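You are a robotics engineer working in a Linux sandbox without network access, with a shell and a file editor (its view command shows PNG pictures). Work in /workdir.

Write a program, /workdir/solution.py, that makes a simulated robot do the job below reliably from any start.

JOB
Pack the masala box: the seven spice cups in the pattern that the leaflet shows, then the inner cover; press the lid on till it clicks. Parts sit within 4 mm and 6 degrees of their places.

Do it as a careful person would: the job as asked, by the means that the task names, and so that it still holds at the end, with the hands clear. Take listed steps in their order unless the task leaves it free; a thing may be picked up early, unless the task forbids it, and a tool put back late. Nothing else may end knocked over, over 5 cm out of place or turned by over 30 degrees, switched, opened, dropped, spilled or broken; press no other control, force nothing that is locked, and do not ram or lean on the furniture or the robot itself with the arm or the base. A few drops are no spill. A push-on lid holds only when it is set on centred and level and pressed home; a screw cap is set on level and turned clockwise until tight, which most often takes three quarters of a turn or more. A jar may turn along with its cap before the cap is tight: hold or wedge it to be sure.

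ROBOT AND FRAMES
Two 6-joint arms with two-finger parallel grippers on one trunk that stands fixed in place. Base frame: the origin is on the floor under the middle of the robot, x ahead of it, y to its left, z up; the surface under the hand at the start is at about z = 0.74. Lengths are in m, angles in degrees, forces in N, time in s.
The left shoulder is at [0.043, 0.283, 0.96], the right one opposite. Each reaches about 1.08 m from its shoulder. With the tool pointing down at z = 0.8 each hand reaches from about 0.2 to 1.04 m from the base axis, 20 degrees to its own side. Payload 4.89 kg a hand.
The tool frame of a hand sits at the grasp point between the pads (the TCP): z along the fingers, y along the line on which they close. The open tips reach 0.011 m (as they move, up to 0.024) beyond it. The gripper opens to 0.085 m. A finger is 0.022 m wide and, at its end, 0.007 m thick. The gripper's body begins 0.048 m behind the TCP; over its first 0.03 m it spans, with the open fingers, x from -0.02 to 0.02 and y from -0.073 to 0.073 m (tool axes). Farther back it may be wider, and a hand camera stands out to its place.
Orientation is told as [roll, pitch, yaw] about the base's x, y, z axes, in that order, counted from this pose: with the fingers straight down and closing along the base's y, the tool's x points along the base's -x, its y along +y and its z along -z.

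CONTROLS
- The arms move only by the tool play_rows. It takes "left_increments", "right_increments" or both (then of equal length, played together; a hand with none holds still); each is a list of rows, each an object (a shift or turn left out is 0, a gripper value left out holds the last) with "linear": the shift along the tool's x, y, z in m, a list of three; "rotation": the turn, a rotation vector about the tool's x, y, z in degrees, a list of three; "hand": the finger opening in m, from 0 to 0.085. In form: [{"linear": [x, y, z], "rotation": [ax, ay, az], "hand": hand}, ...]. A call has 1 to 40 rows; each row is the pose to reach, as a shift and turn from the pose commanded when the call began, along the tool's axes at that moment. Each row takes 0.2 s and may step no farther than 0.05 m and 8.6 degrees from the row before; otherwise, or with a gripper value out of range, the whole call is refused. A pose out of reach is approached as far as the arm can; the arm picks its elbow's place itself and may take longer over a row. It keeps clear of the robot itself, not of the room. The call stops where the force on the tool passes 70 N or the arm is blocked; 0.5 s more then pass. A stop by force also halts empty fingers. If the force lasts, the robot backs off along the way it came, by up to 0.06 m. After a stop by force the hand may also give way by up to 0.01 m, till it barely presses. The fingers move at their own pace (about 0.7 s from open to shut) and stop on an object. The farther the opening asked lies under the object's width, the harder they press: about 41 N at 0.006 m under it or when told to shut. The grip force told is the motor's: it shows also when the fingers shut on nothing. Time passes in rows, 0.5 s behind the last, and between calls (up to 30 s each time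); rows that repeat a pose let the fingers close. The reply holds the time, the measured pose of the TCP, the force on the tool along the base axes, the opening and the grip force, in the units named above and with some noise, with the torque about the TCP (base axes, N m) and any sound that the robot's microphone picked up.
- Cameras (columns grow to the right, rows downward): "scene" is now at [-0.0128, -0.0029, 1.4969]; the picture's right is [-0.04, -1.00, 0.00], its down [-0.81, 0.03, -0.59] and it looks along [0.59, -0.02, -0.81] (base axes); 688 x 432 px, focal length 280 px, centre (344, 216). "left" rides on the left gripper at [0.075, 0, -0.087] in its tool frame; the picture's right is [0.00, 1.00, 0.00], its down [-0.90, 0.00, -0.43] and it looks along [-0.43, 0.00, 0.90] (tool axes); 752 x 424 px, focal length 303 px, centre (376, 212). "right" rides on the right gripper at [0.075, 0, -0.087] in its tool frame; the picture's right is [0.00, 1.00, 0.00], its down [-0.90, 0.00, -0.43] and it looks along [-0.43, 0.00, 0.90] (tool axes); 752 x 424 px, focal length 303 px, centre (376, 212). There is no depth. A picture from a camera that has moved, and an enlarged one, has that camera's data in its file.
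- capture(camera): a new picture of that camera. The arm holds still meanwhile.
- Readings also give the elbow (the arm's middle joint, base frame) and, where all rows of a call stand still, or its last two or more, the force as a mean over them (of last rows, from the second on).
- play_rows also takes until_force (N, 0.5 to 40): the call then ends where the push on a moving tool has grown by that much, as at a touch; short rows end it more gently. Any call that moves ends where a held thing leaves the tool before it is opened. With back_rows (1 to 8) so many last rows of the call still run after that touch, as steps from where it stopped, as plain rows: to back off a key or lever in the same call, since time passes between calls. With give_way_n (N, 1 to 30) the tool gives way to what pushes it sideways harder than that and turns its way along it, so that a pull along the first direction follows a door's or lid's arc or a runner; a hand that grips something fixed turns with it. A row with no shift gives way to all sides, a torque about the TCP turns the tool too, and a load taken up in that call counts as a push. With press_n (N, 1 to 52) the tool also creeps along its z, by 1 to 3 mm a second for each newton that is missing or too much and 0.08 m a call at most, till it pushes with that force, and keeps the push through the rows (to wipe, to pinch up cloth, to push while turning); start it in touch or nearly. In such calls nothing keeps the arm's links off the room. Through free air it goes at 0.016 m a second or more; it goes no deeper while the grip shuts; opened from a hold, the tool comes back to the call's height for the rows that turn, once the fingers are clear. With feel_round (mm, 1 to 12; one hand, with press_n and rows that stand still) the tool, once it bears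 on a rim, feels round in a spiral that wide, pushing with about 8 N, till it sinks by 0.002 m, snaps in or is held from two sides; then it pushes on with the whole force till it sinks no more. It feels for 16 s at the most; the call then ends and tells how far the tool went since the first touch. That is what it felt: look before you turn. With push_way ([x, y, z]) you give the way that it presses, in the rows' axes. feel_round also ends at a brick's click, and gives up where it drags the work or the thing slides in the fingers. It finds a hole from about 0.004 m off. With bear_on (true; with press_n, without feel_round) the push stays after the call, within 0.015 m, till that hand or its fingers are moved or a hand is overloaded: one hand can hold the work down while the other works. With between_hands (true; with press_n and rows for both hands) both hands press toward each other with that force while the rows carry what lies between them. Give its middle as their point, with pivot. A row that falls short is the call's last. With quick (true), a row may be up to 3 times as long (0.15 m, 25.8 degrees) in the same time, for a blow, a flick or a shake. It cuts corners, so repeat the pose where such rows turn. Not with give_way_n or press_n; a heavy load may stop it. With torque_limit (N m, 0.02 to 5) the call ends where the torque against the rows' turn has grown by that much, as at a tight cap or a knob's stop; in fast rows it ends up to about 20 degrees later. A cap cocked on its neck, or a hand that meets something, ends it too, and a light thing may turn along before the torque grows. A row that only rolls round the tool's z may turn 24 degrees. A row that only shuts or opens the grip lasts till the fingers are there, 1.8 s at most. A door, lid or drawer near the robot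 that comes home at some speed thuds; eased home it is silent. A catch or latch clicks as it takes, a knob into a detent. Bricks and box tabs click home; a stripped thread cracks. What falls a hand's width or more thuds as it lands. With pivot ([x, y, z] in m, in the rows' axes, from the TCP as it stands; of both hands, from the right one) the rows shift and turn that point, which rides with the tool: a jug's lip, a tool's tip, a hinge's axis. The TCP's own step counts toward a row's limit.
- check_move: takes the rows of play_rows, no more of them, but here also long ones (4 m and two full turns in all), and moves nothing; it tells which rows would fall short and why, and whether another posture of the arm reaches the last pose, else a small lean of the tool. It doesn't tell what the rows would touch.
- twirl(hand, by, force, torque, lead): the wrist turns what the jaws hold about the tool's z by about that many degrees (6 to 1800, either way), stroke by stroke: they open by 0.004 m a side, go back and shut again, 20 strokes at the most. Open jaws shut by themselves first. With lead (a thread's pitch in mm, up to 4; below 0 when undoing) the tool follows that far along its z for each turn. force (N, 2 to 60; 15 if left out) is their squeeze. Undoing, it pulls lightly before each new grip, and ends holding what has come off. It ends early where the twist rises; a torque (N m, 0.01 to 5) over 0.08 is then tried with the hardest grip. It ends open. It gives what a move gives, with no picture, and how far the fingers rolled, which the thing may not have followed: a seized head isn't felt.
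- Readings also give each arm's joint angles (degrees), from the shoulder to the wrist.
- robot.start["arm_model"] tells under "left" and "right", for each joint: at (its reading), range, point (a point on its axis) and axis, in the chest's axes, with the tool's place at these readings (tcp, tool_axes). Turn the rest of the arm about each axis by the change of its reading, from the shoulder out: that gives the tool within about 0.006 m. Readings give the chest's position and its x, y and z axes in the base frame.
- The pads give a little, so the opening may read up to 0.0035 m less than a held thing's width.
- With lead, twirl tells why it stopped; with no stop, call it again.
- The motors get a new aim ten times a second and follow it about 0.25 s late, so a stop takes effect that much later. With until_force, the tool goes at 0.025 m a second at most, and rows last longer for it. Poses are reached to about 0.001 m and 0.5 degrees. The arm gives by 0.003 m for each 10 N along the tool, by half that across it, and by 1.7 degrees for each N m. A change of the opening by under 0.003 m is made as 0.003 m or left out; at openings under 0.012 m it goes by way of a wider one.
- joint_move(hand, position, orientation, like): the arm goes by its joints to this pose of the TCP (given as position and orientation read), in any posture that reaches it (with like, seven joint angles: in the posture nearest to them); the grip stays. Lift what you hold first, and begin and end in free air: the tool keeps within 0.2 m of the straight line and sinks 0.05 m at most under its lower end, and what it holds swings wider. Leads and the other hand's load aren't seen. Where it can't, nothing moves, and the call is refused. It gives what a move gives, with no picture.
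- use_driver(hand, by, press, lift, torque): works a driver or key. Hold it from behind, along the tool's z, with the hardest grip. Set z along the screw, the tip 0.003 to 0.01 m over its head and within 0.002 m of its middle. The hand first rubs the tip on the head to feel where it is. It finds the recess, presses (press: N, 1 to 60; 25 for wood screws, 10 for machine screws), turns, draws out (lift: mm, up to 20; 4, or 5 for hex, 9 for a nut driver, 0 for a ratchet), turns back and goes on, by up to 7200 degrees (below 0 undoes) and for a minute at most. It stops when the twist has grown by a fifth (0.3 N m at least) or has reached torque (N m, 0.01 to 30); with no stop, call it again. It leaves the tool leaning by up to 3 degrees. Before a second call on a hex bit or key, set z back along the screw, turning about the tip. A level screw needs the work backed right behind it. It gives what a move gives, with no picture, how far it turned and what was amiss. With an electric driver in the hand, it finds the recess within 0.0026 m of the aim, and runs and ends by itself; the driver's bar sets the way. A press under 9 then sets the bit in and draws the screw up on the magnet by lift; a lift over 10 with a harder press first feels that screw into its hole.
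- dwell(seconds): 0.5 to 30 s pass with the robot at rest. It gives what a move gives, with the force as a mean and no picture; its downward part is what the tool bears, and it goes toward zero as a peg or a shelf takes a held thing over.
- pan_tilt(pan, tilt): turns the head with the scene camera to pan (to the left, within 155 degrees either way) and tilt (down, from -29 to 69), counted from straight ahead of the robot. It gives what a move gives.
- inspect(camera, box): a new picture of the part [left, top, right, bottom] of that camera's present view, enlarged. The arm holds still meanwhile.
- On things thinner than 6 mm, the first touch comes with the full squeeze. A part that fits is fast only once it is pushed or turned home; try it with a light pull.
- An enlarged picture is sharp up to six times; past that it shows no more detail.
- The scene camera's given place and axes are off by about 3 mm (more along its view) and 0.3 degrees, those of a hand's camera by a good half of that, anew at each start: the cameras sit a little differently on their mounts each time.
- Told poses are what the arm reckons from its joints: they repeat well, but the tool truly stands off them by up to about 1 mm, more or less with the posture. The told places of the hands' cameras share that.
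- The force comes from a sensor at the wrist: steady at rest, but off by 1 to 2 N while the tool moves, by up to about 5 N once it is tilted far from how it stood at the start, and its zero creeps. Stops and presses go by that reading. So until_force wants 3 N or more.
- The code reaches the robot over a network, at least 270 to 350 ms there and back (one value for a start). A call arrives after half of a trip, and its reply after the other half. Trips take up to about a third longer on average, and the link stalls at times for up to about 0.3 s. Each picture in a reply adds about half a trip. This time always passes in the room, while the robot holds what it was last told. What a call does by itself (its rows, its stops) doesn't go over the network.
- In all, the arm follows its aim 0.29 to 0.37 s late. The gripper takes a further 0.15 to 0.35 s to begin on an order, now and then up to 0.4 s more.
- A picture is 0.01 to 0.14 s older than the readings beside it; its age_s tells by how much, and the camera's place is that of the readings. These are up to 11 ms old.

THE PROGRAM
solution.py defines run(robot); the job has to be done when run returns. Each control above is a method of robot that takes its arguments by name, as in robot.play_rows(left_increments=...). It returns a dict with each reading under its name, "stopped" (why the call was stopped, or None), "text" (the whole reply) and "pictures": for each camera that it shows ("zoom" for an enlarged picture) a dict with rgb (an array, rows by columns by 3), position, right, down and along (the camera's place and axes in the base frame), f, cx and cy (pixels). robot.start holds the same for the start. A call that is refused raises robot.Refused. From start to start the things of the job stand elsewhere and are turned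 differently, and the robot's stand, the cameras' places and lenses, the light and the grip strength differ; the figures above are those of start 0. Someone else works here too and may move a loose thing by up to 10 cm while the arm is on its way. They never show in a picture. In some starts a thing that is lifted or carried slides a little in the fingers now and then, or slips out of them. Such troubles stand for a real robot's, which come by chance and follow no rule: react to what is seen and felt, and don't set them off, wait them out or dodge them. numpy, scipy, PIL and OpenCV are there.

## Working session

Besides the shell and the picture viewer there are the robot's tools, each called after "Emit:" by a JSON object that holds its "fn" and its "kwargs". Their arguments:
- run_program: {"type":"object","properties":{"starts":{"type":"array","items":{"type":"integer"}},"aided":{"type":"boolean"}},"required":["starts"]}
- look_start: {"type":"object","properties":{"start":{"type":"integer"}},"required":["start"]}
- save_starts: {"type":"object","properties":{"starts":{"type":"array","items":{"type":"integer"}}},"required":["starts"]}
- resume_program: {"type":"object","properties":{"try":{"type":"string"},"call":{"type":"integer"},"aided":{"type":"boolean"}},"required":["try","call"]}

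Start 0 reads:
time_s: 0.0
left_position: [0.6674, 0.209, 1.0074]
left_orientation: [0.0, 0.0, 0.1]
left_wrist_force: [0.0, 0.0, 0.0]
left_wrist_torque: [0.0, 0.0, 0.0]
left_opening: 0.0851
left_grasp_force: 0.1
left_joint angles: [7.2, 21.0, 0.0, 85.0, 106.0, 90.0, 7.3]
left_elbow: [0.21, 0.3941, 1.357]
right_position: [0.6144, -0.3516, 0.9813]
right_orientation: [0.0, 0.1, 0.1]
right_wrist_force: [0.0, 0.0, 0.0]
right_wrist_torque: [0.0, 0.0, 0.0]
right_opening: 0.0851
right_grasp_force: 0.1
right_joint angles: [-6.9, 11.1, 0.0, 102.0, 113.0, 90.0, -6.9]
right_elbow: [0.1418, -0.4231, 1.377]
chest position: [-0.0001, 0.0, 0.9599]
chest axes: [[1.0, 0.0004, 0.0], [-0.0004, 1.0, 0.0], [0.0, 0.0, 1.0]]
head pan, tilt: [-2.2, 53.9]
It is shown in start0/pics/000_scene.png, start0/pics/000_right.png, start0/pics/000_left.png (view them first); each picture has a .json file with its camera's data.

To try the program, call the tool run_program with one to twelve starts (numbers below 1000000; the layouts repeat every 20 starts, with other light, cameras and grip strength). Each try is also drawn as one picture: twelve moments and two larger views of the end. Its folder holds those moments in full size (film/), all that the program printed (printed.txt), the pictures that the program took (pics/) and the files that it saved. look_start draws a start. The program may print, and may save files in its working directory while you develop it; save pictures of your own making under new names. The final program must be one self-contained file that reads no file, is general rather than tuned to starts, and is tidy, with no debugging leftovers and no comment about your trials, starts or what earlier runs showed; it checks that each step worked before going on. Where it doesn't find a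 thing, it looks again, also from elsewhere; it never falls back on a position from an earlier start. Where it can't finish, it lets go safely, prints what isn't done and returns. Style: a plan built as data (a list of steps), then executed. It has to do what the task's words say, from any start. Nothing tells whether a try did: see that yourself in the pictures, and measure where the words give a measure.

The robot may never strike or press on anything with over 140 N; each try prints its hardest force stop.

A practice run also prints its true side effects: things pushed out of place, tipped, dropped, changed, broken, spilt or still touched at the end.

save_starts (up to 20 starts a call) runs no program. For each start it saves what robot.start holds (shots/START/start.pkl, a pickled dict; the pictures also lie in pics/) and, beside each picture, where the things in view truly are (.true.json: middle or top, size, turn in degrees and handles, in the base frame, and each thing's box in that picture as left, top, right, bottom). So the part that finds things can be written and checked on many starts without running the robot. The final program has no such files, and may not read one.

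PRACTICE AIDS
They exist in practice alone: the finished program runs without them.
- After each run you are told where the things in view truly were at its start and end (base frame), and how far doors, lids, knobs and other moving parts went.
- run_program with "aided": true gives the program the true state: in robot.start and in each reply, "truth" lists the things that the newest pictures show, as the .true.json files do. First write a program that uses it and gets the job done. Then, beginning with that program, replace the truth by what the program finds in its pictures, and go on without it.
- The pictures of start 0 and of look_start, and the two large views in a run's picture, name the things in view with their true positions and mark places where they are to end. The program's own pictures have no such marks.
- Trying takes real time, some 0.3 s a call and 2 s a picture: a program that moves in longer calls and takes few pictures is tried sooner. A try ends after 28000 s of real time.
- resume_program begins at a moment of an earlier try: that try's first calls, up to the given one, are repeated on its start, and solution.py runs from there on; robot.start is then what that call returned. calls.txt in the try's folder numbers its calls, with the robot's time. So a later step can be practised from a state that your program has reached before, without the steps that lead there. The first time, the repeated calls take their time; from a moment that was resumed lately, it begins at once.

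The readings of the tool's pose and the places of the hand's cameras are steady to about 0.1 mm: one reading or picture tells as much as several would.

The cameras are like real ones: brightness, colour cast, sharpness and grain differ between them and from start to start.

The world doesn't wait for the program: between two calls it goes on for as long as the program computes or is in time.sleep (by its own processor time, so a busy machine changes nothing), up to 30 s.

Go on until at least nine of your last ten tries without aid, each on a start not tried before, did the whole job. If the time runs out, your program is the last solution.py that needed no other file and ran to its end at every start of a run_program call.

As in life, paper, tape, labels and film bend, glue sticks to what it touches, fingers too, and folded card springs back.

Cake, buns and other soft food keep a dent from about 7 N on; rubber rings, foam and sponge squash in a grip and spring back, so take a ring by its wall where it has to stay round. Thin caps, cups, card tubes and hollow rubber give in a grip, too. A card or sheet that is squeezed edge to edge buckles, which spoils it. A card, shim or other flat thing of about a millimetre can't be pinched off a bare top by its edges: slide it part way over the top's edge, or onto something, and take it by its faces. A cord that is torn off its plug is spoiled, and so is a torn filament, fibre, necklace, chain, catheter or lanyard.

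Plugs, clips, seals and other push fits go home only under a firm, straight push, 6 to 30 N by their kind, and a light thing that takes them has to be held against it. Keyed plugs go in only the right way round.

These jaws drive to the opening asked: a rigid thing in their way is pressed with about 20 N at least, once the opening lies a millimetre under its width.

```bash
cd /workdir; ls -laR . | head -50; cat start0/pics/*.json; nproc; free -g; python3 -c "import cv2, scipy, numpy; print(cv2.__version__, scipy.__version__, numpy.__version__)"
```

```text
.:
total 16
drwxr-xr-x  4 agent agent 4096 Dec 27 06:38 .
drwxr-xr-x 22 root  root  4096 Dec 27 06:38 ..
drwxr-xr-x  2 agent agent 4096 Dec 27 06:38 pics
drwxr-xr-x  3 agent agent 4096 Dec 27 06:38 start0

./pics:
total 8
drwxr-xr-x 2 agent agent 4096 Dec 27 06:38 .
drwxr-xr-x 4 agent agent 4096 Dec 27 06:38 ..

./start0:
total 12
drwxr-xr-x 3 agent agent 4096 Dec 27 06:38 .
drwxr-xr-x 4 agent agent 4096 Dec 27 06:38 ..
drwxr-xr-x 2 agent agent 4096 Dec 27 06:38 pics

./start0/pics:
total 1248
drwxr-xr-x 2 agent agent   4096 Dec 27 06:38 .
drwxr-xr-x 3 agent agent   4096 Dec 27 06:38 ..
-rw-r--r-- 1 agent agent    196 Jan  1  1970 000_left.json
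-rw-r--r-- 1 agent agent 425748 Jan  1  1970 000_left.png
-rw-r--r-- 1 agent agent    197 Jan  1  1970 000_right.json
-rw-r--r-- 1 agent agent 371398 Jan  1  1970 000_right.png
-rw-r--r-- 1 agent agent    201 Jan  1  1970 000_scene.json
-rw-r--r-- 1 agent agent 457421 Jan  1  1970 000_scene.png
{"position": [0.5921, 0.2091, 1.0942], "right": [-0.0019, 1.0, -0.0004], "down": [0.9029, 0.0018, 0.4299], "along": [0.4299, 0.0005, -0.9029], "f": 302.7, "cx": 376.0, "cy": 212.0, "age_s": 0.045}{"position": [0.5392, -0.3512, 1.0682], "right": [-0.0005, 1.0, -0.0012], "down": [0.9034, 0.001, 0.4287], "along": [0.4287, -0.0008, -0.9034], "f": 302.7, "cx": 376.0, "cy": 212.0, "age_s": 0.039}{"position": [-0.0128, -0.0029, 1.4969], "right": [-0.0389, -0.9992, 0.0], "down": [-0.8079, 0.0314, -0.5885], "along": [0.5881, -0.0229, -0.8085], "f": 279.9, "cx": 344.0, "cy": 216.0, "age_s": 0.044}2
               total        used        free      shared  buff/cache   available
Mem:               3           0           3           0           0           3
Swap:              0           0           0
4.12.0 1.16.1 2.3.5
```

View /workdir/start0/pics/000_scene.png

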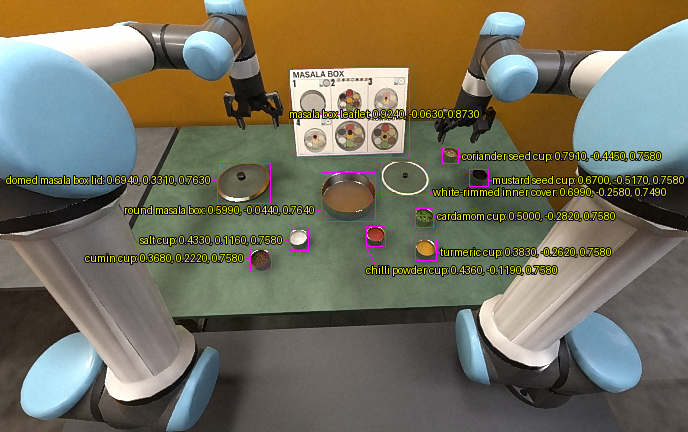

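View /workdir/start0/pics/000_right.png

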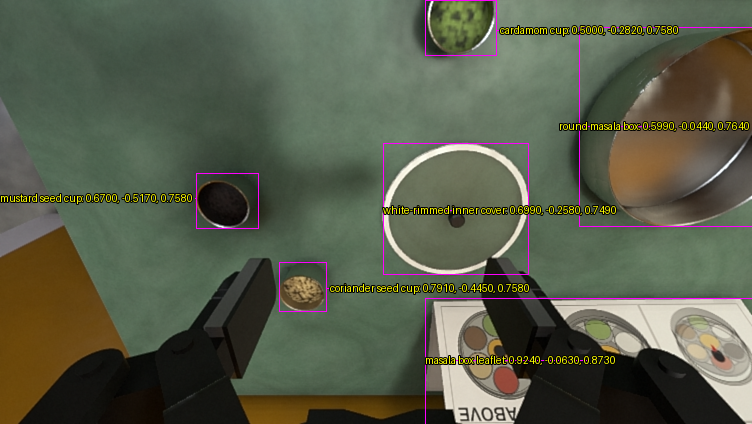

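View /workdir/start0/pics/000_left.png

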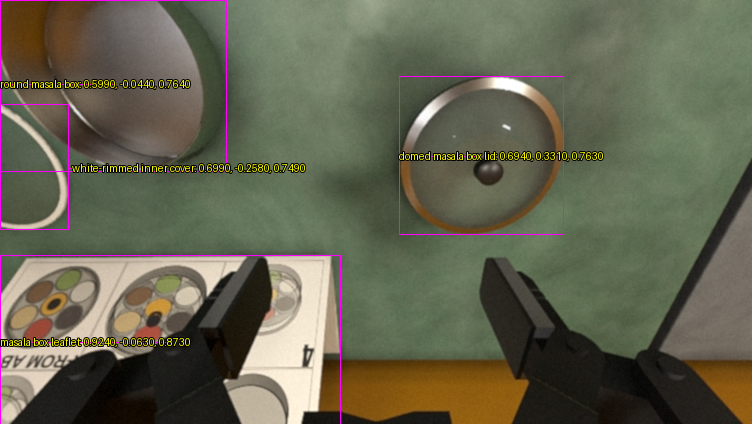

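Emit:
{"fn": "save_starts", "kwargs": {"starts": [0,1,2,3,4,5,6,7,8,9,10,11,12,13,14,15,16,17,18,19]}}

```text
shots/0: start.pkl, pics/000_scene.true.json, pics/000_right.true.json, pics/000_left.true.json
shots/1: start.pkl, pics/000_scene.true.json, pics/000_right.true.json, pics/000_left.true.json
shots/2: start.pkl, pics/000_scene.true.json, pics/000_right.true.json, pics/000_left.true.json
shots/3: start.pkl, pics/000_scene.true.json, pics/000_right.true.json, pics/000_left.true.json
shots/4: start.pkl, pics/000_scene.true.json, pics/000_right.true.json, pics/000_left.true.json
shots/5: start.pkl, pics/000_scene.true.json, pics/000_right.true.json, pics/000_left.true.json
shots/6: start.pkl, pics/000_scene.true.json, pics/000_right.true.json, pics/000_left.true.json
shots/7: start.pkl, pics/000_scene.true.json, pics/000_right.true.json, pics/000_left.true.json
shots/8: start.pkl, pics/000_scene.true.json, pics/000_right.true.json, pics/000_left.true.json
shots/9: start.pkl, pics/000_scene.true.json, pics/000_right.true.json, pics/000_left.true.json
shots/10: start.pkl, pics/000_scene.true.json, pics/000_right.true.json, pics/000_left.true.json
shots/11: start.pkl, pics/000_scene.true.json, pics/000_right.true.json, pics/000_left.true.json
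shots/12: start.pkl, pics/000_scene.true.json, pics/000_right.true.json, pics/000_left.true.json
shots/13: start.pkl, pics/000_scene.true.json, pics/000_right.true.json, pics/000_left.true.json
shots/14: start.pkl, pics/000_scene.true.json, pics/000_right.true.json, pics/000_left.true.json
shots/15: start.pkl, pics/000_scene.true.json, pics/000_right.true.json, pics/000_left.true.json
shots/16: start.pkl, pics/000_scene.true.json, pics/000_right.true.json, pics/000_left.true.json
shots/17: start.pkl, pics/000_scene.true.json, pics/000_right.true.json, pics/000_left.true.json
shots/18: start.pkl, pics/000_scene.true.json, pics/000_right.true.json, pics/000_left.true.json
shots/19: start.pkl, pics/000_scene.true.json, pics/000_right.true.json, pics/000_left.true.json
```

Emit:
{"fn": "look_start", "kwargs": {"start": 1}}

```text
time_s: 0.0
left_position: [0.5644, 0.252, 1.0244]
left_orientation: [0.0, 0.0, 0.0]
left_wrist_force: [0.0, 0.0, 0.0]
left_wrist_torque: [0.0, 0.0, 0.0]
left_opening: 0.0852
left_grasp_force: 0.0
left_joint angles: [3.8, 5.4, 0.0, 101.9, 107.4, 90.0, 3.9]
left_elbow: [0.0998, 0.41, 1.383]
right_position: [0.5221, -0.2046, 0.9924]
right_orientation: [-0.1, 0.1, -0.1]
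right_wrist_force: [0.0, 0.0, 0.0]
right_wrist_torque: [0.0, 0.0, 0.0]
right_opening: 0.0852
right_grasp_force: 0.1
right_joint angles: [9.8, 4.0, 0.0, 108.4, 112.3, 90.1, 9.9]
right_elbow: [0.0881, -0.408, 1.3842]
chest position: [0.0001, 0.0001, 0.96]
chest axes: [[1.0, 0.0, 0.0], [0.0, 1.0, 0.0], [0.0, 0.0, 1.0]]
head pan, tilt: [-9.6, 47.6]
pictures: runs/002_start1/pics/000_scene.png, runs/002_start1/pics/000_right.png, runs/002_start1/pics/000_left.png
```

```bash
cd /workdir; cat shots/0/pics/000_scene.true.json; echo; ls shots/0/pics; python3 -c "
import pickle
d=pickle.load(open('shots/0/start.pkl','rb'))
for k,v in d.items():
    if k=='pictures':
        for c,p in v.items(): print(c,{a:(b.shape if hasattr(b,'shape') else b) for a,b in p.items()})
    else: print(k,repr(v))
"
```

```text
{"time_s": 0.0, "things": [{"name": "round masala box", "centre": [0.599, -0.044, 0.764], "size": [0.182, 0.182, 0.049], "yaw": -94.0, "tilt": 0, "foot_top_z": [0.74, 0.789], "box": [321, 172, 375, 221]}, {"name": "turmeric cup", "centre": [0.383, -0.262, 0.758], "size": [0.056, 0.056, 0.036], "yaw": -4.0, "tilt": 0, "foot_top_z": [0.74, 0.776], "box": [415, 239, 436, 260]}, {"name": "chilli powder cup", "centre": [0.436, -0.119, 0.758], "size": [0.056, 0.056, 0.036], "yaw": 132.0, "tilt": 0, "foot_top_z": [0.74, 0.776], "box": [366, 226, 385, 246]}, {"name": "mustard seed cup", "centre": [0.67, -0.517, 0.758], "size": [0.056, 0.056, 0.036], "yaw": -120.0, "tilt": 0, "foot_top_z": [0.74, 0.776], "box": [469, 169, 488, 186]}, {"name": "salt cup", "centre": [0.433, 0.116, 0.758], "size": [0.056, 0.056, 0.036], "yaw": -103.0, "tilt": 0, "foot_top_z": [0.74, 0.776], "box": [289, 229, 308, 250]}, {"name": "cardamom cup", "centre": [0.5, -0.282, 0.758], "size": [0.056, 0.056, 0.036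], "yaw": -6.0, "tilt": 0, "foot_top_z": [0.74, 0.776], "box": [415, 208, 433, 227]}, {"name": "cumin cup", "centre": [0.368, 0.222, 0.758], "size": [0.056, 0.056, 0.036], "yaw": -54.0, "tilt": 0, "foot_top_z": [0.74, 0.776], "box": [250, 249, 271, 271]}, {"name": "coriander seed cup", "centre": [0.791, -0.445, 0.758], "size": [0.056, 0.056, 0.036], "yaw": -69.0, "tilt": 0, "foot_top_z": [0.74, 0.776], "box": [442, 147, 458, 163]}, {"name": "white-rimmed inner cover", "centre": [0.699, -0.258, 0.749], "size": [0.174, 0.174, 0.019], "yaw": -93.0, "tilt": 0, "foot_top_z": [0.74, 0.759], "box": [381, 161, 429, 195]}, {"name": "domed masala box lid", "centre": [0.694, 0.331, 0.763], "size": [0.189, 0.189, 0.046], "yaw": -70.0, "tilt": 0, "foot_top_z": [0.74, 0.786], "box": [217, 163, 270, 203]}, {"name": "masala box leaflet", "centre": [0.924, -0.063, 0.873], "size": [0.42, 0.193, 0.265], "yaw": -89.0, "tilt": 0, "foot_top_z": [0.74, 1.005], "box": [289, 67, 409, 157]}]}
000_left.json
000_left.png
000_left.true.json
000_right.json
000_right.png
000_right.true.json
000_scene.json
000_scene.png
000_scene.true.json
stopped None
text 'time_s: 0.0\nleft_position: [0.6674, 0.209, 1.0074]\nleft_orientation: [0.0, 0.0, 0.1]\nleft_wrist_force: [0.0, 0.0, 0.0]\nleft_wrist_torque: [0.0, 0.0, 0.0]\nleft_opening: 0.0851\nleft_grasp_force: 0.1\nleft_joint angles: [7.2, 21.0, 0.0, 85.0, 106.0, 90.0, 7.3]\nleft_elbow: [0.21, 0.3941, 1.357]\nright_position: [0.6144, -0.3516, 0.9813]\nright_orientation: [0.0, 0.1, 0.1]\nright_wrist_force: [0.0, 0.0, 0.0]\nright_wrist_torque: [0.0, 0.0, 0.0]\nright_opening: 0.0851\nright_grasp_force: 0.1\nright_joint angles: [-6.9, 11.1, 0.0, 102.0, 113.0, 90.0, -6.9]\nright_elbow: [0.1418, -0.4231, 1.377]\nchest position: [-0.0001, 0.0, 0.9599]\nchest axes: [[1.0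, 0.0004, 0.0], [-0.0004, 1.0, 0.0], [0.0, 0.0, 1.0]]\nhead pan, tilt: [-2.2, 53.9]'
time_s 0.0
left_position [0.6674, 0.209, 1.0074]
left_orientation [0.0, 0.0, 0.1]
left_wrist_force [0.0, 0.0, 0.0]
left_wrist_torque [0.0, 0.0, 0.0]
left_opening 0.0851
left_grasp_force 0.1
left_joint angles [7.2, 21.0, 0.0, 85.0, 106.0, 90.0, 7.3]
left_elbow [0.21, 0.3941, 1.357]
right_position [0.6144, -0.3516, 0.9813]
right_orientation [0.0, 0.1, 0.1]
right_wrist_force [0.0, 0.0, 0.0]
right_wrist_torque [0.0, 0.0, 0.0]
right_opening 0.0851
right_grasp_force 0.1
right_joint angles [-6.9, 11.1, 0.0, 102.0, 113.0, 90.0, -6.9]
right_elbow [0.1418, -0.4231, 1.377]
chest position [-0.0001, 0.0, 0.9599]
chest axes [[1.0, 0.0004, 0.0], [-0.0004, 1.0, 0.0], [0.0, 0.0, 1.0]]
head pan, tilt [-2.2, 53.9]
scene {'position': (3,), 'right': (3,), 'down': (3,), 'along': (3,), 'f': 279.9, 'cx': 344.0, 'cy': 216.0, 'age_s': 0.044, 'rgb': (432, 688, 3)}
right {'position': (3,), 'right': (3,), 'down': (3,), 'along': (3,), 'f': 302.7, 'cx': 376.0, 'cy': 212.0, 'age_s': 0.039, 'rgb': (424, 752, 3)}
left {'position': (3,), 'right': (3,), 'down': (3,), 'along': (3,), 'f': 302.7, 'cx': 376.0, 'cy': 212.0, 'age_s': 0.045, 'rgb': (424, 752, 3)}
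arm_model {'left': {'at': [7.16, 20.97, 0.0, 84.97, 105.95, 90.03, 7.25], 'range': [[-170.0, 170.0], [-95.0, 112.0], [0.0, 0.0], [2.0, 164.0], [-66.0, 273.0], [-170.0, 170.0], [-175.0, 175.0]], 'point': [[0.06, 0.42, 0.0], [0.0428, 0.2831, 0.0], [0.0428, 0.2831, 0.0], [0.2101, 0.3941, 0.3968], [0.584, 0.3471, 0.2892], [0.5682, 0.2211, 0.2892], [0.6675, 0.2087, 0.1892]], 'axis': [[0.0, 0.0, -1.0], [0.1246, 0.9922, 0.0], [0.0, 0.0, 0.0], [0.1246, 0.9922, 0.0], [-0.1246, -0.9922, 0.0], [0.9922, -0.1246, 0.0002], [-0.0003, -0.0004, 1.0]], 'slides': [False, False, False, False, False, False, False], 'tcp': [0.6675, 0.2088, 0.0472], 'tool_axes': [[-1.0, -0.0016, -0.0003], [-0.0016, 1.0, 0.0004], [0.0003, 0.0004, -1.0]]}, 'right': {'at': [-6.87, 11.1, 0.0, 101.97, 113.02, 90.03, -6.9], 'range': [[-170.0, 170.0], [-95.0, 112.0], [0.0, 0.0], [2.0, 164.0], [-66.0, 273.0], [-170.0, 170.0], [-175.0, 175.0]], 'point': [[0.06, -0.42, 0.0], [0.0765, -0.283, 0.0], [0.0765, -0.283, 0.0], [0.1421, -0.4228, 0.417], [0.5001, -0.466, 0.2634], [0.5153, -0.3399, 0.2634], [0.6145, -0.3519, 0.1633]], 'axis': [[0.0, 0.0, 1.0], [0.1196, 0.9928, 0.0], [0.0, 0.0, 0.0], [0.1196, 0.9928, 0.0], [-0.1196, -0.9928, 0.0], [-0.9928, 0.1196, 0.001], [-0.0011, -0.0004, -1.0]], 'slides': [False, False, False, False, False, False, False], 'tcp': [0.6144, -0.352, 0.0213], 'tool_axes': [[-1.0, -0.0005, 0.0011], [-0.0005, 1.0, -0.0004], [-0.0011, -0.0004, -1.0]]}}
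```

View /workdir/runs/002_start1/pics/000_scene.png

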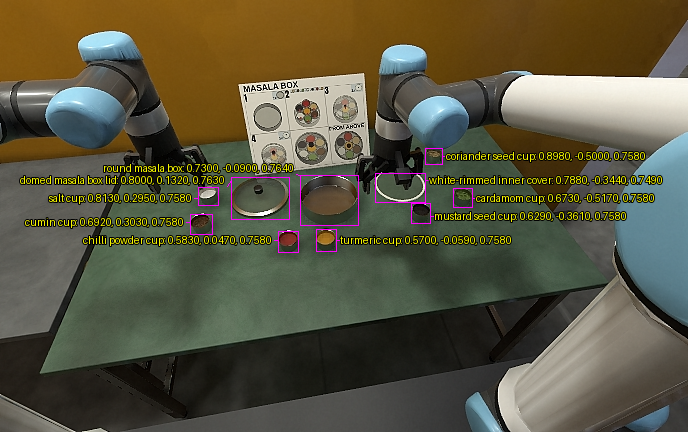

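```bash
cd /workdir; mkdir -p dev view; cat > dev/survey.py <<'E'
import pickle, json, numpy as np, cv2
ims=[]
for s in range(20):
    d=pickle.load(open(f'shots/{s}/start.pkl','rb'))
    T={}
    for c in ('scene','left','right'):
        for t in json.load(open(f'shots/{s}/pics/000_{c}.true.json'))['things']: T[t['name']]=t
    print(s,d['left_position'],d['right_position'],d['head pan, tilt'],d['pictures']['scene']['position'],d['pictures']['scene']['f'],d['pictures']['left']['f'])
    for n,t in T.items(): print('    ',n,t['centre'],t['size'],t['yaw'],t['foot_top_z'])
    ims.append(d['pictures']['scene']['rgb'])
for k in range(0,20,6):
    L=ims[k:k+6]
    while len(L)<6: L.append(np.zeros_like(ims[0]))
    m=np.vstack([np.hstack(L[i:i+2]) for i in (0,2,4)])
    cv2.imwrite(f'view/scenes{k}.png',m[:,:,::-1])
E
python3 dev/survey.py
```

```text
0 [0.6674, 0.209, 1.0074] [0.6144, -0.3516, 0.9813] [-2.2, 53.9] [-0.0128 -0.0029  1.4969] 279.9 302.7
     round masala box [0.599, -0.044, 0.764] [0.182, 0.182, 0.049] -94.0 [0.74, 0.789]
     turmeric cup [0.383, -0.262, 0.758] [0.056, 0.056, 0.036] -4.0 [0.74, 0.776]
     chilli powder cup [0.436, -0.119, 0.758] [0.056, 0.056, 0.036] 132.0 [0.74, 0.776]
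     mustard seed cup [0.67, -0.517, 0.758] [0.056, 0.056, 0.036] -120.0 [0.74, 0.776]
     salt cup [0.433, 0.116, 0.758] [0.056, 0.056, 0.036] -103.0 [0.74, 0.776]
     cardamom cup [0.5, -0.282, 0.758] [0.056, 0.056, 0.036] -6.0 [0.74, 0.776]
     cumin cup [0.368, 0.222, 0.758] [0.056, 0.056, 0.036] -54.0 [0.74, 0.776]
     coriander seed cup [0.791, -0.445, 0.758] [0.056, 0.056, 0.036] -69.0 [0.74, 0.776]
     white-rimmed inner cover [0.699, -0.258, 0.749] [0.174, 0.174, 0.019] -93.0 [0.74, 0.759]
     domed masala box lid [0.694, 0.331, 0.763] [0.189, 0.189, 0.046] -70.0 [0.74, 0.786]
     masala box leaflet [0.924, -0.063, 0.873] [0.42, 0.193, 0.265] -89.0 [0.74, 1.005]
1 [0.5644, 0.252, 1.0244] [0.5221, -0.2046, 0.9924] [-9.6, 47.6] [-0.0079 -0.0132  1.5054] 325.6 302.7
     round masala box [0.73, -0.09, 0.764] [0.182, 0.182, 0.049] -90.0 [0.74, 0.789]
     turmeric cup [0.57, -0.059, 0.758] [0.056, 0.056, 0.036] -37.0 [0.74, 0.776]
     chilli powder cup [0.583, 0.047, 0.758] [0.056, 0.056, 0.036] -80.0 [0.74, 0.776]
     mustard seed cup [0.629, -0.361, 0.758] [0.056, 0.056, 0.036] 103.0 [0.74, 0.776]
     salt cup [0.813, 0.295, 0.758] [0.056, 0.056, 0.036] 57.0 [0.74, 0.776]
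     cardamom cup [0.673, -0.517, 0.758] [0.056, 0.056, 0.036] 165.0 [0.74, 0.776]
     cumin cup [0.692, 0.303, 0.758] [0.056, 0.056, 0.036] 160.0 [0.74, 0.776]
     coriander seed cup [0.898, -0.5, 0.758] [0.056, 0.056, 0.036] -40.0 [0.74, 0.776]
     white-rimmed inner cover [0.788, -0.344, 0.749] [0.174, 0.174, 0.019] -92.0 [0.74, 0.759]
     domed masala box lid [0.8, 0.132, 0.763] [0.189, 0.189, 0.046] -90.0 [0.74, 0.786]
2 [0.5252, 0.1963, 1.0298] [0.5852, -0.298, 0.9867] [-12.4, 53.5] [-0.014  -0.0158  1.4976] 326.1 302.7
     round masala box [0.65, -0.093, 0.764] [0.182, 0.182, 0.049] -80.0 [0.74, 0.789]
     turmeric cup [0.47, -0.438, 0.758] [0.056, 0.056, 0.036] 169.0 [0.74, 0.776]
     chilli powder cup [0.473, -0.206, 0.758] [0.056, 0.056, 0.036] 29.0 [0.74, 0.776]
     mustard seed cup [0.37, -0.271, 0.758] [0.056, 0.056, 0.036] 65.0 [0.74, 0.776]
     salt cup [0.61, 0.335, 0.758] [0.056, 0.056, 0.036] 85.0 [0.74, 0.776]
     cardamom cup [0.388, -0.059, 0.758] [0.056, 0.056, 0.036] 175.0 [0.74, 0.776]
     cumin cup [0.444, 0.083, 0.758] [0.056, 0.056, 0.036] -118.0 [0.74, 0.776]
     coriander seed cup [0.52, -0.538, 0.758] [0.056, 0.056, 0.036] -150.0 [0.74, 0.776]
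     white-rimmed inner cover [0.629, -0.355, 0.749] [0.174, 0.174, 0.019] -101.0 [0.74, 0.759]
     domed masala box lid [0.643, 0.165, 0.763] [0.189, 0.189, 0.046] -84.0 [0.74, 0.786]
     masala box leaflet [0.919, -0.115, 0.873] [0.42, 0.193, 0.265] -89.0 [0.74, 1.005]
3 [0.6791, 0.3313, 1.077] [0.6421, -0.2281, 1.074] [1.0, 53.9] [-1.280e-02  1.300e-03  1.497e+00] 290.5 302.7
     round masala box [0.642, 0.068, 0.764] [0.182, 0.182, 0.049] -9.0 [0.74, 0.789]
     turmeric cup [0.487, -0.258, 0.758] [0.056, 0.056, 0.036] -82.0 [0.74, 0.776]
     chilli powder cup [0.447, 0.012, 0.758] [0.056, 0.056, 0.036] -160.0 [0.74, 0.776]
     mustard seed cup [0.387, -0.307, 0.758] [0.056, 0.056, 0.036] -118.0 [0.74, 0.776]
     salt cup [0.472, 0.243, 0.758] [0.056, 0.056, 0.036] 5.0 [0.74, 0.776]
     cardamom cup [0.533, -0.11, 0.758] [0.056, 0.056, 0.036] -174.0 [0.74, 0.776]
     cumin cup [0.429, 0.118, 0.758] [0.056, 0.056, 0.036] 168.0 [0.74, 0.776]
     coriander seed cup [0.723, -0.434, 0.758] [0.056, 0.056, 0.036] 94.0 [0.74, 0.776]
     white-rimmed inner cover [0.692, -0.236, 0.749] [0.174, 0.174, 0.019] 105.0 [0.74, 0.759]
     domed masala box lid [0.678, 0.316, 0.763] [0.189, 0.189, 0.046] 178.0 [0.74, 0.786]
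     masala box leaflet [0.916, -0.04, 0.873] [0.42, 0.193, 0.265] -90.0 [0.74, 1.005]
4 [0.6645, 0.3182, 0.9947] [0.6283, -0.3019, 1.0748] [-8.6, 47.1] [-0.0073 -0.012   1.506 ] 266.1 302.7
     round masala box [0.786, -0.084, 0.764] [0.182, 0.182, 0.049] -88.0 [0.74, 0.789]
     turmeric cup [0.635, -0.338, 0.758] [0.056, 0.056, 0.036] -173.0 [0.74, 0.776]
     chilli powder cup [0.564, -0.014, 0.758] [0.056, 0.056, 0.036] -16.0 [0.74, 0.776]
     mustard seed cup [0.603, -0.237, 0.758] [0.056, 0.056, 0.036] -25.0 [0.74, 0.776]
     salt cup [0.597, 0.33, 0.758] [0.056, 0.056, 0.036] 125.0 [0.74, 0.776]
     cardamom cup [0.828, -0.228, 0.758] [0.056, 0.056, 0.036] -89.0 [0.74, 0.776]
     cumin cup [0.687, 0.066, 0.758] [0.056, 0.056, 0.036] -69.0 [0.74, 0.776]
     coriander seed cup [0.768, -0.518, 0.758] [0.056, 0.056, 0.036] -38.0 [0.74, 0.776]
     white-rimmed inner cover [0.933, -0.447, 0.749] [0.174, 0.174, 0.019] 0.0 [0.74, 0.759]
     domed masala box lid [0.864, 0.134, 0.763] [0.189, 0.189, 0.046] -89.0 [0.74, 0.786]
5 [0.545, 0.1318, 1.0195] [0.6286, -0.2901, 1.0449] [-4.9, 48.9] [-0.0083 -0.0066  1.5036] 288.5 302.7
     round masala box [0.702, -0.094, 0.764] [0.182, 0.182, 0.049] -93.0 [0.74, 0.789]
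     turmeric cup [0.56, -0.328, 0.758] [0.056, 0.056, 0.036] 55.0 [0.74, 0.776]
     chilli powder cup [0.533, -0.224, 0.758] [0.056, 0.056, 0.036] 103.0 [0.74, 0.776]
     mustard seed cup [0.53, -0.424, 0.758] [0.056, 0.056, 0.036] -95.0 [0.74, 0.776]
     salt cup [0.527, 0.306, 0.758] [0.056, 0.056, 0.036] -111.0 [0.74, 0.776]
     cardamom cup [0.771, -0.547, 0.758] [0.056, 0.056, 0.036] 107.0 [0.74, 0.776]
     cumin cup [0.519, 0.005, 0.758] [0.056, 0.056, 0.036] -147.0 [0.74, 0.776]
     coriander seed cup [0.584, -0.528, 0.758] [0.056, 0.056, 0.036] 80.0 [0.74, 0.776]
     white-rimmed inner cover [0.74, -0.341, 0.749] [0.174, 0.174, 0.019] -80.0 [0.74, 0.759]
     domed masala box lid [0.697, 0.161, 0.763] [0.189, 0.189, 0.046] -105.0 [0.74, 0.786]
     masala box leaflet [0.967, -0.125, 0.873] [0.42, 0.193, 0.265] -88.0 [0.74, 1.005]
6 [0.5872, 0.5028, 1.0694] [0.6297, -0.1446, 0.9928] [0.3, 53.4] [-1.2300e-02  4.0000e-04  1.4977e+00] 296.8 302.7
     round masala box [0.629, 0.056, 0.764] [0.182, 0.182, 0.049] -91.0 [0.74, 0.789]
     turmeric cup [0.397, -0.075, 0.758] [0.056, 0.056, 0.036] 76.0 [0.74, 0.776]
     chilli powder cup [0.679, 0.218, 0.758] [0.056, 0.056, 0.036] -116.0 [0.74, 0.776]
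     mustard seed cup [0.539, -0.091, 0.758] [0.056, 0.056, 0.036] -106.0 [0.74, 0.776]
     salt cup [0.448, 0.473, 0.758] [0.056, 0.056, 0.036] 99.0 [0.74, 0.776]
     cardamom cup [0.575, -0.402, 0.758] [0.056, 0.056, 0.036] 81.0 [0.74, 0.776]
     cumin cup [0.391, 0.234, 0.758] [0.056, 0.056, 0.036] -168.0 [0.74, 0.776]
     coriander seed cup [0.538, -0.254, 0.758] [0.056, 0.056, 0.036] 169.0 [0.74, 0.776]
     white-rimmed inner cover [0.701, -0.168, 0.749] [0.174, 0.174, 0.019] -93.0 [0.74, 0.759]
     domed masala box lid [0.735, 0.406, 0.763] [0.189, 0.189, 0.046] -109.0 [0.74, 0.786]
     masala box leaflet [0.912, 0.039, 0.873] [0.42, 0.193, 0.265] -89.0 [0.74, 1.005]
7 [0.5787, 0.2534, 1.0407] [0.512, -0.2277, 1.0786] [0.2, 51.6] [-1.0500e-02  4.0000e-04  1.5001e+00] 333.8 302.7
     round masala box [0.64, 0.022, 0.764] [0.182, 0.182, 0.049] -94.0 [0.74, 0.789]
     turmeric cup [0.575, -0.252, 0.758] [0.056, 0.056, 0.036] 35.0 [0.74, 0.776]
     chilli powder cup [0.452, -0.123, 0.758] [0.056, 0.056, 0.036] -148.0 [0.74, 0.776]
     mustard seed cup [0.467, -0.432, 0.758] [0.056, 0.056, 0.036] -27.0 [0.74, 0.776]
     salt cup [0.458, 0.35, 0.758] [0.056, 0.056, 0.036] 158.0 [0.74, 0.776]
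     cardamom cup [0.677, -0.183, 0.758] [0.056, 0.056, 0.036] -49.0 [0.74, 0.776]
     cumin cup [0.493, 0.145, 0.758] [0.056, 0.056, 0.036] -10.0 [0.74, 0.776]
     coriander seed cup [0.478, -0.284, 0.758] [0.056, 0.056, 0.036] 166.0 [0.74, 0.776]
     white-rimmed inner cover [0.852, -0.305, 0.749] [0.174, 0.174, 0.019] -163.0 [0.74, 0.759]
     domed masala box lid [0.7, 0.232, 0.763] [0.189, 0.189, 0.046] -90.0 [0.74, 0.786]
     masala box leaflet [0.915, 0.043, 0.873] [0.42, 0.193, 0.265] -92.0 [0.74, 1.005]
8 [0.5395, 0.246, 1.0603] [0.6648, -0.2746, 1.0516] [-8.6, 50.0] [-0.0099 -0.0115  1.5021] 270.4 302.7
     round masala box [0.727, -0.043, 0.764] [0.182, 0.182, 0.049] -90.0 [0.74, 0.789]
     turmeric cup [0.543, -0.074, 0.758] [0.056, 0.056, 0.036] -117.0 [0.74, 0.776]
     chilli powder cup [0.47, 0.025, 0.758] [0.056, 0.056, 0.036] -94.0 [0.74, 0.776]
     mustard seed cup [0.652, -0.197, 0.758] [0.056, 0.056, 0.036] -53.0 [0.74, 0.776]
     salt cup [0.547, 0.169, 0.758] [0.056, 0.056, 0.036] 154.0 [0.74, 0.776]
     cardamom cup [0.577, 0.056, 0.758] [0.056, 0.056, 0.036] -27.0 [0.74, 0.776]
     cumin cup [0.633, 0.336, 0.758] [0.056, 0.056, 0.036] -166.0 [0.74, 0.776]
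     coriander seed cup [0.546, -0.427, 0.758] [0.056, 0.056, 0.036] -144.0 [0.74, 0.776]
     white-rimmed inner cover [0.757, -0.383, 0.749] [0.174, 0.174, 0.019] 155.0 [0.74, 0.759]
     domed masala box lid [0.754, 0.176, 0.763] [0.189, 0.189, 0.046] -88.0 [0.74, 0.786]
     masala box leaflet [0.974, -0.04, 0.873] [0.42, 0.193, 0.265] -90.0 [0.74, 1.005]
9 [0.6768, 0.2845, 1.0141] [0.5458, -0.1247, 1.0395] [-1.0, 47.8] [-7.1000e-03 -1.4000e-03  1.5051e+00] 305.9 302.7
     round masala box [0.73, 0.01, 0.764] [0.182, 0.182, 0.049] -90.0 [0.74, 0.789]
     turmeric cup [0.594, -0.418, 0.758] [0.056, 0.056, 0.036] -113.0 [0.74, 0.776]
     chilli powder cup [0.509, 0.087, 0.758] [0.056, 0.056, 0.036] 152.0 [0.74, 0.776]
     mustard seed cup [0.598, -0.278, 0.758] [0.056, 0.056, 0.036] 71.0 [0.74, 0.776]
     salt cup [0.636, 0.147, 0.758] [0.056, 0.056, 0.036] -89.0 [0.74, 0.776]
     cardamom cup [0.555, -0.078, 0.758] [0.056, 0.056, 0.036] -123.0 [0.74, 0.776]
     cumin cup [0.567, 0.278, 0.758] [0.056, 0.056, 0.036] 172.0 [0.74, 0.776]
     coriander seed cup [0.849, -0.386, 0.758] [0.056, 0.056, 0.036] 125.0 [0.74, 0.776]
     white-rimmed inner cover [0.807, -0.194, 0.749] [0.174, 0.174, 0.019] -91.0 [0.74, 0.759]
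     domed masala box lid [0.796, 0.239, 0.763] [0.189, 0.189, 0.046] -7.0 [0.74, 0.786]
10 [0.7273, 0.3252, 0.9914] [0.5204, -0.2086, 1.0893] [-4.3, 47.2] [-0.0068 -0.0059  1.5059] 338.8 302.7
     round masala box [0.824, 0.005, 0.764] [0.182, 0.182, 0.049] -85.0 [0.74, 0.789]
     turmeric cup [0.618, -0.031, 0.758] [0.056, 0.056, 0.036] 50.0 [0.74, 0.776]
     chilli powder cup [0.642, 0.164, 0.758] [0.056, 0.056, 0.036] 107.0 [0.74, 0.776]
     mustard seed cup [0.827, -0.178, 0.758] [0.056, 0.056, 0.036] -75.0 [0.74, 0.776]
     salt cup [0.618, 0.329, 0.758] [0.056, 0.056, 0.036] -126.0 [0.74, 0.776]
     cardamom cup [0.523, -0.228, 0.758] [0.056, 0.056, 0.036] 122.0 [0.74, 0.776]
     cumin cup [0.592, 0.057, 0.758] [0.056, 0.056, 0.036] 168.0 [0.74, 0.776]
     coriander seed cup [0.524, -0.087, 0.758] [0.056, 0.056, 0.036] 78.0 [0.74, 0.776]
     white-rimmed inner cover [0.896, -0.375, 0.749] [0.174, 0.174, 0.019] 92.0 [0.74, 0.759]
     domed masala box lid [0.808, 0.25, 0.763] [0.189, 0.189, 0.046] -88.0 [0.74, 0.786]
11 [0.5059, 0.2419, 1.0517] [0.7113, -0.3043, 1.0118] [1.9, 51.4] [-0.0104  0.0026  1.5002] 263.7 302.7
     round masala box [0.679, -0.002, 0.764] [0.182, 0.182, 0.049] -91.0 [0.74, 0.789]
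     turmeric cup [0.818, -0.025, 0.758] [0.056, 0.056, 0.036] 86.0 [0.74, 0.776]
     chilli powder cup [0.531, 0.005, 0.758] [0.056, 0.056, 0.036] 125.0 [0.74, 0.776]
     mustard seed cup [0.439, -0.041, 0.758] [0.056, 0.056, 0.036] -110.0 [0.74, 0.776]
     salt cup [0.403, 0.157, 0.758] [0.056, 0.056, 0.036] 13.0 [0.74, 0.776]
     cardamom cup [0.575, -0.311, 0.758] [0.056, 0.056, 0.036] 165.0 [0.74, 0.776]
     cumin cup [0.563, 0.232, 0.758] [0.056, 0.056, 0.036] 100.0 [0.74, 0.776]
     coriander seed cup [0.758, -0.398, 0.758] [0.056, 0.056, 0.036] -101.0 [0.74, 0.776]
     white-rimmed inner cover [0.746, -0.232, 0.749] [0.174, 0.174, 0.019] -92.0 [0.74, 0.759]
     domed masala box lid [0.728, 0.261, 0.763] [0.189, 0.189, 0.046] -104.0 [0.74, 0.786]
12 [0.5475, 0.2794, 0.9912] [0.5982, -0.2779, 1.0295] [-2.7, 49.9] [-0.0091 -0.0036  1.5023] 342.4 302.7
     round masala box [0.714, -0.097, 0.764] [0.182, 0.182, 0.049] 9.0 [0.74, 0.789]
     turmeric cup [0.446, -0.414, 0.758] [0.056, 0.056, 0.036] -4.0 [0.74, 0.776]
     chilli powder cup [0.549, -0.115, 0.758] [0.056, 0.056, 0.036] 134.0 [0.74, 0.776]
     mustard seed cup [0.547, -0.274, 0.758] [0.056, 0.056, 0.036] -58.0 [0.74, 0.776]
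     salt cup [0.515, 0.224, 0.758] [0.056, 0.056, 0.036] -175.0 [0.74, 0.776]
     cardamom cup [0.705, -0.497, 0.758] [0.056, 0.056, 0.036] -85.0 [0.74, 0.776]
     cumin cup [0.698, 0.312, 0.758] [0.056, 0.056, 0.036] 108.0 [0.74, 0.776]
     coriander seed cup [0.533, -0.425, 0.758] [0.056, 0.056, 0.036] 4.0 [0.74, 0.776]
     white-rimmed inner cover [0.726, -0.327, 0.749] [0.174, 0.174, 0.019] -85.0 [0.74, 0.759]
     domed masala box lid [0.753, 0.138, 0.763] [0.189, 0.189, 0.046] -81.0 [0.74, 0.786]
13 [0.6198, 0.2478, 1.0027] [0.6811, -0.2369, 1.0453] [-7.0, 51.4] [-0.0109 -0.0092  1.5002] 306.0 302.7
     round masala box [0.675, -0.093, 0.764] [0.182, 0.182, 0.049] -87.0 [0.74, 0.789]
     turmeric cup [0.473, -0.235, 0.758] [0.056, 0.056, 0.036] 151.0 [0.74, 0.776]
     chilli powder cup [0.494, 0.328, 0.758] [0.056, 0.056, 0.036] 87.0 [0.74, 0.776]
     mustard seed cup [0.536, -0.377, 0.758] [0.056, 0.056, 0.036] 58.0 [0.74, 0.776]
     salt cup [0.8, 0.059, 0.758] [0.056, 0.056, 0.036] -154.0 [0.74, 0.776]
     cardamom cup [0.504, -0.055, 0.758] [0.056, 0.056, 0.036] 0.0 [0.74, 0.776]
     cumin cup [0.429, 0.193, 0.758] [0.056, 0.056, 0.036] 131.0 [0.74, 0.776]
     coriander seed cup [0.578, -0.531, 0.758] [0.056, 0.056, 0.036] 52.0 [0.74, 0.776]
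     white-rimmed inner cover [0.745, -0.342, 0.749] [0.174, 0.174, 0.019] -101.0 [0.74, 0.759]
     domed masala box lid [0.752, 0.241, 0.763] [0.189, 0.189, 0.046] 172.0 [0.74, 0.786]
     masala box leaflet [0.973, -0.084, 0.873] [0.42, 0.193, 0.265] -90.0 [0.74, 1.005]
14 [0.6283, 0.3198, 1.0427] [0.5469, -0.1234, 1.0839] [-4.9, 52.0] [-0.0112 -0.0065  1.4994] 344.3 302.7
     round masala box [0.678, -0.028, 0.764] [0.182, 0.182, 0.049] -88.0 [0.74, 0.789]
     turmeric cup [0.476, -0.338, 0.758] [0.056, 0.056, 0.036] -113.0 [0.74, 0.776]
     chilli powder cup [0.511, 0.014, 0.758] [0.056, 0.056, 0.036] 168.0 [0.74, 0.776]
     mustard seed cup [0.452, -0.443, 0.758] [0.056, 0.056, 0.036] 108.0 [0.74, 0.776]
     salt cup [0.682, 0.39, 0.758] [0.056, 0.056, 0.036] 57.0 [0.74, 0.776]
     cardamom cup [0.543, -0.249, 0.758] [0.056, 0.056, 0.036] 6.0 [0.74, 0.776]
     cumin cup [0.442, 0.213, 0.758] [0.056, 0.056, 0.036] -37.0 [0.74, 0.776]
     coriander seed cup [0.75, -0.427, 0.758] [0.056, 0.056, 0.036] -53.0 [0.74, 0.776]
     white-rimmed inner cover [0.717, -0.244, 0.749] [0.174, 0.174, 0.019] -78.0 [0.74, 0.759]
     domed masala box lid [0.712, 0.193, 0.763] [0.189, 0.189, 0.046] -86.0 [0.74, 0.786]
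15 [0.6185, 0.2085, 1.0027] [0.6285, -0.2769, 1.0041] [-10.8, 50.9] [-0.0111 -0.0142  1.5009] 292.4 302.7
     round masala box [0.709, -0.161, 0.764] [0.182, 0.182, 0.049] 81.0 [0.74, 0.789]
     turmeric cup [0.532, -0.26, 0.758] [0.056, 0.056, 0.036] -29.0 [0.74, 0.776]
     chilli powder cup [0.603, 0.128, 0.758] [0.056, 0.056, 0.036] 26.0 [0.74, 0.776]
     mustard seed cup [0.415, -0.367, 0.758] [0.056, 0.056, 0.036] -41.0 [0.74, 0.776]
     salt cup [0.498, 0.258, 0.758] [0.056, 0.056, 0.036] 78.0 [0.74, 0.776]
     cardamom cup [0.519, -0.354, 0.758] [0.056, 0.056, 0.036] -18.0 [0.74, 0.776]
     cumin cup [0.496, -0.046, 0.758] [0.056, 0.056, 0.036] 47.0 [0.74, 0.776]
     coriander seed cup [0.733, -0.608, 0.758] [0.056, 0.056, 0.036] 180.0 [0.74, 0.776]
     white-rimmed inner cover [0.732, -0.383, 0.749] [0.174, 0.174, 0.019] -175.0 [0.74, 0.759]
     domed masala box lid [0.753, 0.071, 0.763] [0.189, 0.189, 0.046] -89.0 [0.74, 0.786]
     masala box leaflet [0.966, -0.152, 0.873] [0.42, 0.193, 0.265] -90.0 [0.74, 1.005]
16 [0.5435, 0.3135, 1.0615] [0.5438, -0.1394, 1.0527] [14.5, 51.4] [-0.0127  0.019   1.5002] 332.0 302.7
     round masala box [0.638, 0.064, 0.764] [0.182, 0.182, 0.049] -89.0 [0.74, 0.789]
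     turmeric cup [0.558, -0.122, 0.758] [0.056, 0.056, 0.036] -39.0 [0.74, 0.776]
     chilli powder cup [0.553, 0.251, 0.758] [0.056, 0.056, 0.036] -153.0 [0.74, 0.776]
     mustard seed cup [0.532, -0.31, 0.758] [0.056, 0.056, 0.036] -139.0 [0.74, 0.776]
     salt cup [0.408, 0.075, 0.758] [0.056, 0.056, 0.036] 94.0 [0.74, 0.776]
     cardamom cup [0.692, -0.095, 0.758] [0.056, 0.056, 0.036] -119.0 [0.74, 0.776]
     cumin cup [0.739, 0.422, 0.758] [0.056, 0.056, 0.036] -40.0 [0.74, 0.776]
     coriander seed cup [0.448, -0.066, 0.758] [0.056, 0.056, 0.036] -174.0 [0.74, 0.776]
     white-rimmed inner cover [0.75, -0.25, 0.749] [0.174, 0.174, 0.019] 3.0 [0.74, 0.759]
     domed masala box lid [0.534, 0.472, 0.763] [0.189, 0.189, 0.046] -109.0 [0.74, 0.786]
17 [0.5351, 0.1683, 1.003] [0.6213, -0.3264, 0.9831] [-4.8, 49.8] [-0.0091 -0.0064  1.5024] 259.4 302.7
     round masala box [0.764, -0.048, 0.764] [0.182, 0.182, 0.049] -90.0 [0.74, 0.789]
     turmeric cup [0.581, -0.262, 0.758] [0.056, 0.056, 0.036] 19.0 [0.74, 0.776]
     chilli powder cup [0.601, -0.033, 0.758] [0.056, 0.056, 0.036] 31.0 [0.74, 0.776]
     mustard seed cup [0.468, -0.264, 0.758] [0.056, 0.056, 0.036] 138.0 [0.74, 0.776]
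     salt cup [0.573, 0.28, 0.758] [0.056, 0.056, 0.036] -2.0 [0.74, 0.776]
     cardamom cup [0.522, -0.398, 0.758] [0.056, 0.056, 0.036] -94.0 [0.74, 0.776]
     cumin cup [0.565, 0.064, 0.758] [0.056, 0.056, 0.036] 37.0 [0.74, 0.776]
     coriander seed cup [0.743, -0.521, 0.758] [0.056, 0.056, 0.036] -61.0 [0.74, 0.776]
     white-rimmed inner cover [0.765, -0.297, 0.749] [0.174, 0.174, 0.019] -81.0 [0.74, 0.759]
     domed masala box lid [0.739, 0.219, 0.763] [0.189, 0.189, 0.046] 87.0 [0.74, 0.786]
18 [0.5607, 0.2882, 1.0598] [0.6087, -0.2048, 1.0638] [-1.4, 52.6] [-0.0114 -0.0018  1.4988] 296.2 302.7
     round masala box [0.65, -0.038, 0.764] [0.182, 0.182, 0.049] -92.0 [0.74, 0.789]
     turmeric cup [0.428, -0.257, 0.758] [0.056, 0.056, 0.036] -160.0 [0.74, 0.776]
     chilli powder cup [0.487, -0.018, 0.758] [0.056, 0.056, 0.036] -53.0 [0.74, 0.776]
     mustard seed cup [0.447, -0.472, 0.758] [0.056, 0.056, 0.036] 130.0 [0.74, 0.776]
     salt cup [0.514, 0.397, 0.758] [0.056, 0.056, 0.036] 152.0 [0.74, 0.776]
     cardamom cup [0.379, -0.05, 0.758] [0.056, 0.056, 0.036] 93.0 [0.74, 0.776]
     cumin cup [0.447, 0.145, 0.758] [0.056, 0.056, 0.036] -99.0 [0.74, 0.776]
     coriander seed cup [0.527, -0.281, 0.758] [0.056, 0.056, 0.036] 97.0 [0.74, 0.776]
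     white-rimmed inner cover [0.702, -0.292, 0.749] [0.174, 0.174, 0.019] -108.0 [0.74, 0.759]
     domed masala box lid [0.703, 0.188, 0.763] [0.189, 0.189, 0.046] -95.0 [0.74, 0.786]
     masala box leaflet [0.926, -0.013, 0.873] [0.42, 0.193, 0.265] -90.0 [0.74, 1.005]
19 [0.6058, 0.3489, 1.0812] [0.5502, -0.2441, 0.9987] [-2.6, 50.5] [-0.0096 -0.0035  1.5015] 278.7 302.7
     round masala box [0.74, 0.014, 0.764] [0.182, 0.182, 0.049] -82.0 [0.74, 0.789]
     turmeric cup [0.585, -0.245, 0.758] [0.056, 0.056, 0.036] -90.0 [0.74, 0.776]
     chilli powder cup [0.417, 0.047, 0.758] [0.056, 0.056, 0.036] 89.0 [0.74, 0.776]
     mustard seed cup [0.496, -0.242, 0.758] [0.056, 0.056, 0.036] 97.0 [0.74, 0.776]
     salt cup [0.523, 0.328, 0.758] [0.056, 0.056, 0.036] -85.0 [0.74, 0.776]
     cardamom cup [0.499, -0.144, 0.758] [0.056, 0.056, 0.036] 153.0 [0.74, 0.776]
     cumin cup [0.542, -0.007, 0.758] [0.056, 0.056, 0.036] -122.0 [0.74, 0.776]
     coriander seed cup [0.82, -0.445, 0.758] [0.056, 0.056, 0.036] -107.0 [0.74, 0.776]
     white-rimmed inner cover [0.734, -0.218, 0.749] [0.174, 0.174, 0.019] -100.0 [0.74, 0.759]
     domed masala box lid [0.721, 0.264, 0.763] [0.189, 0.189, 0.046] -91.0 [0.74, 0.786]
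```

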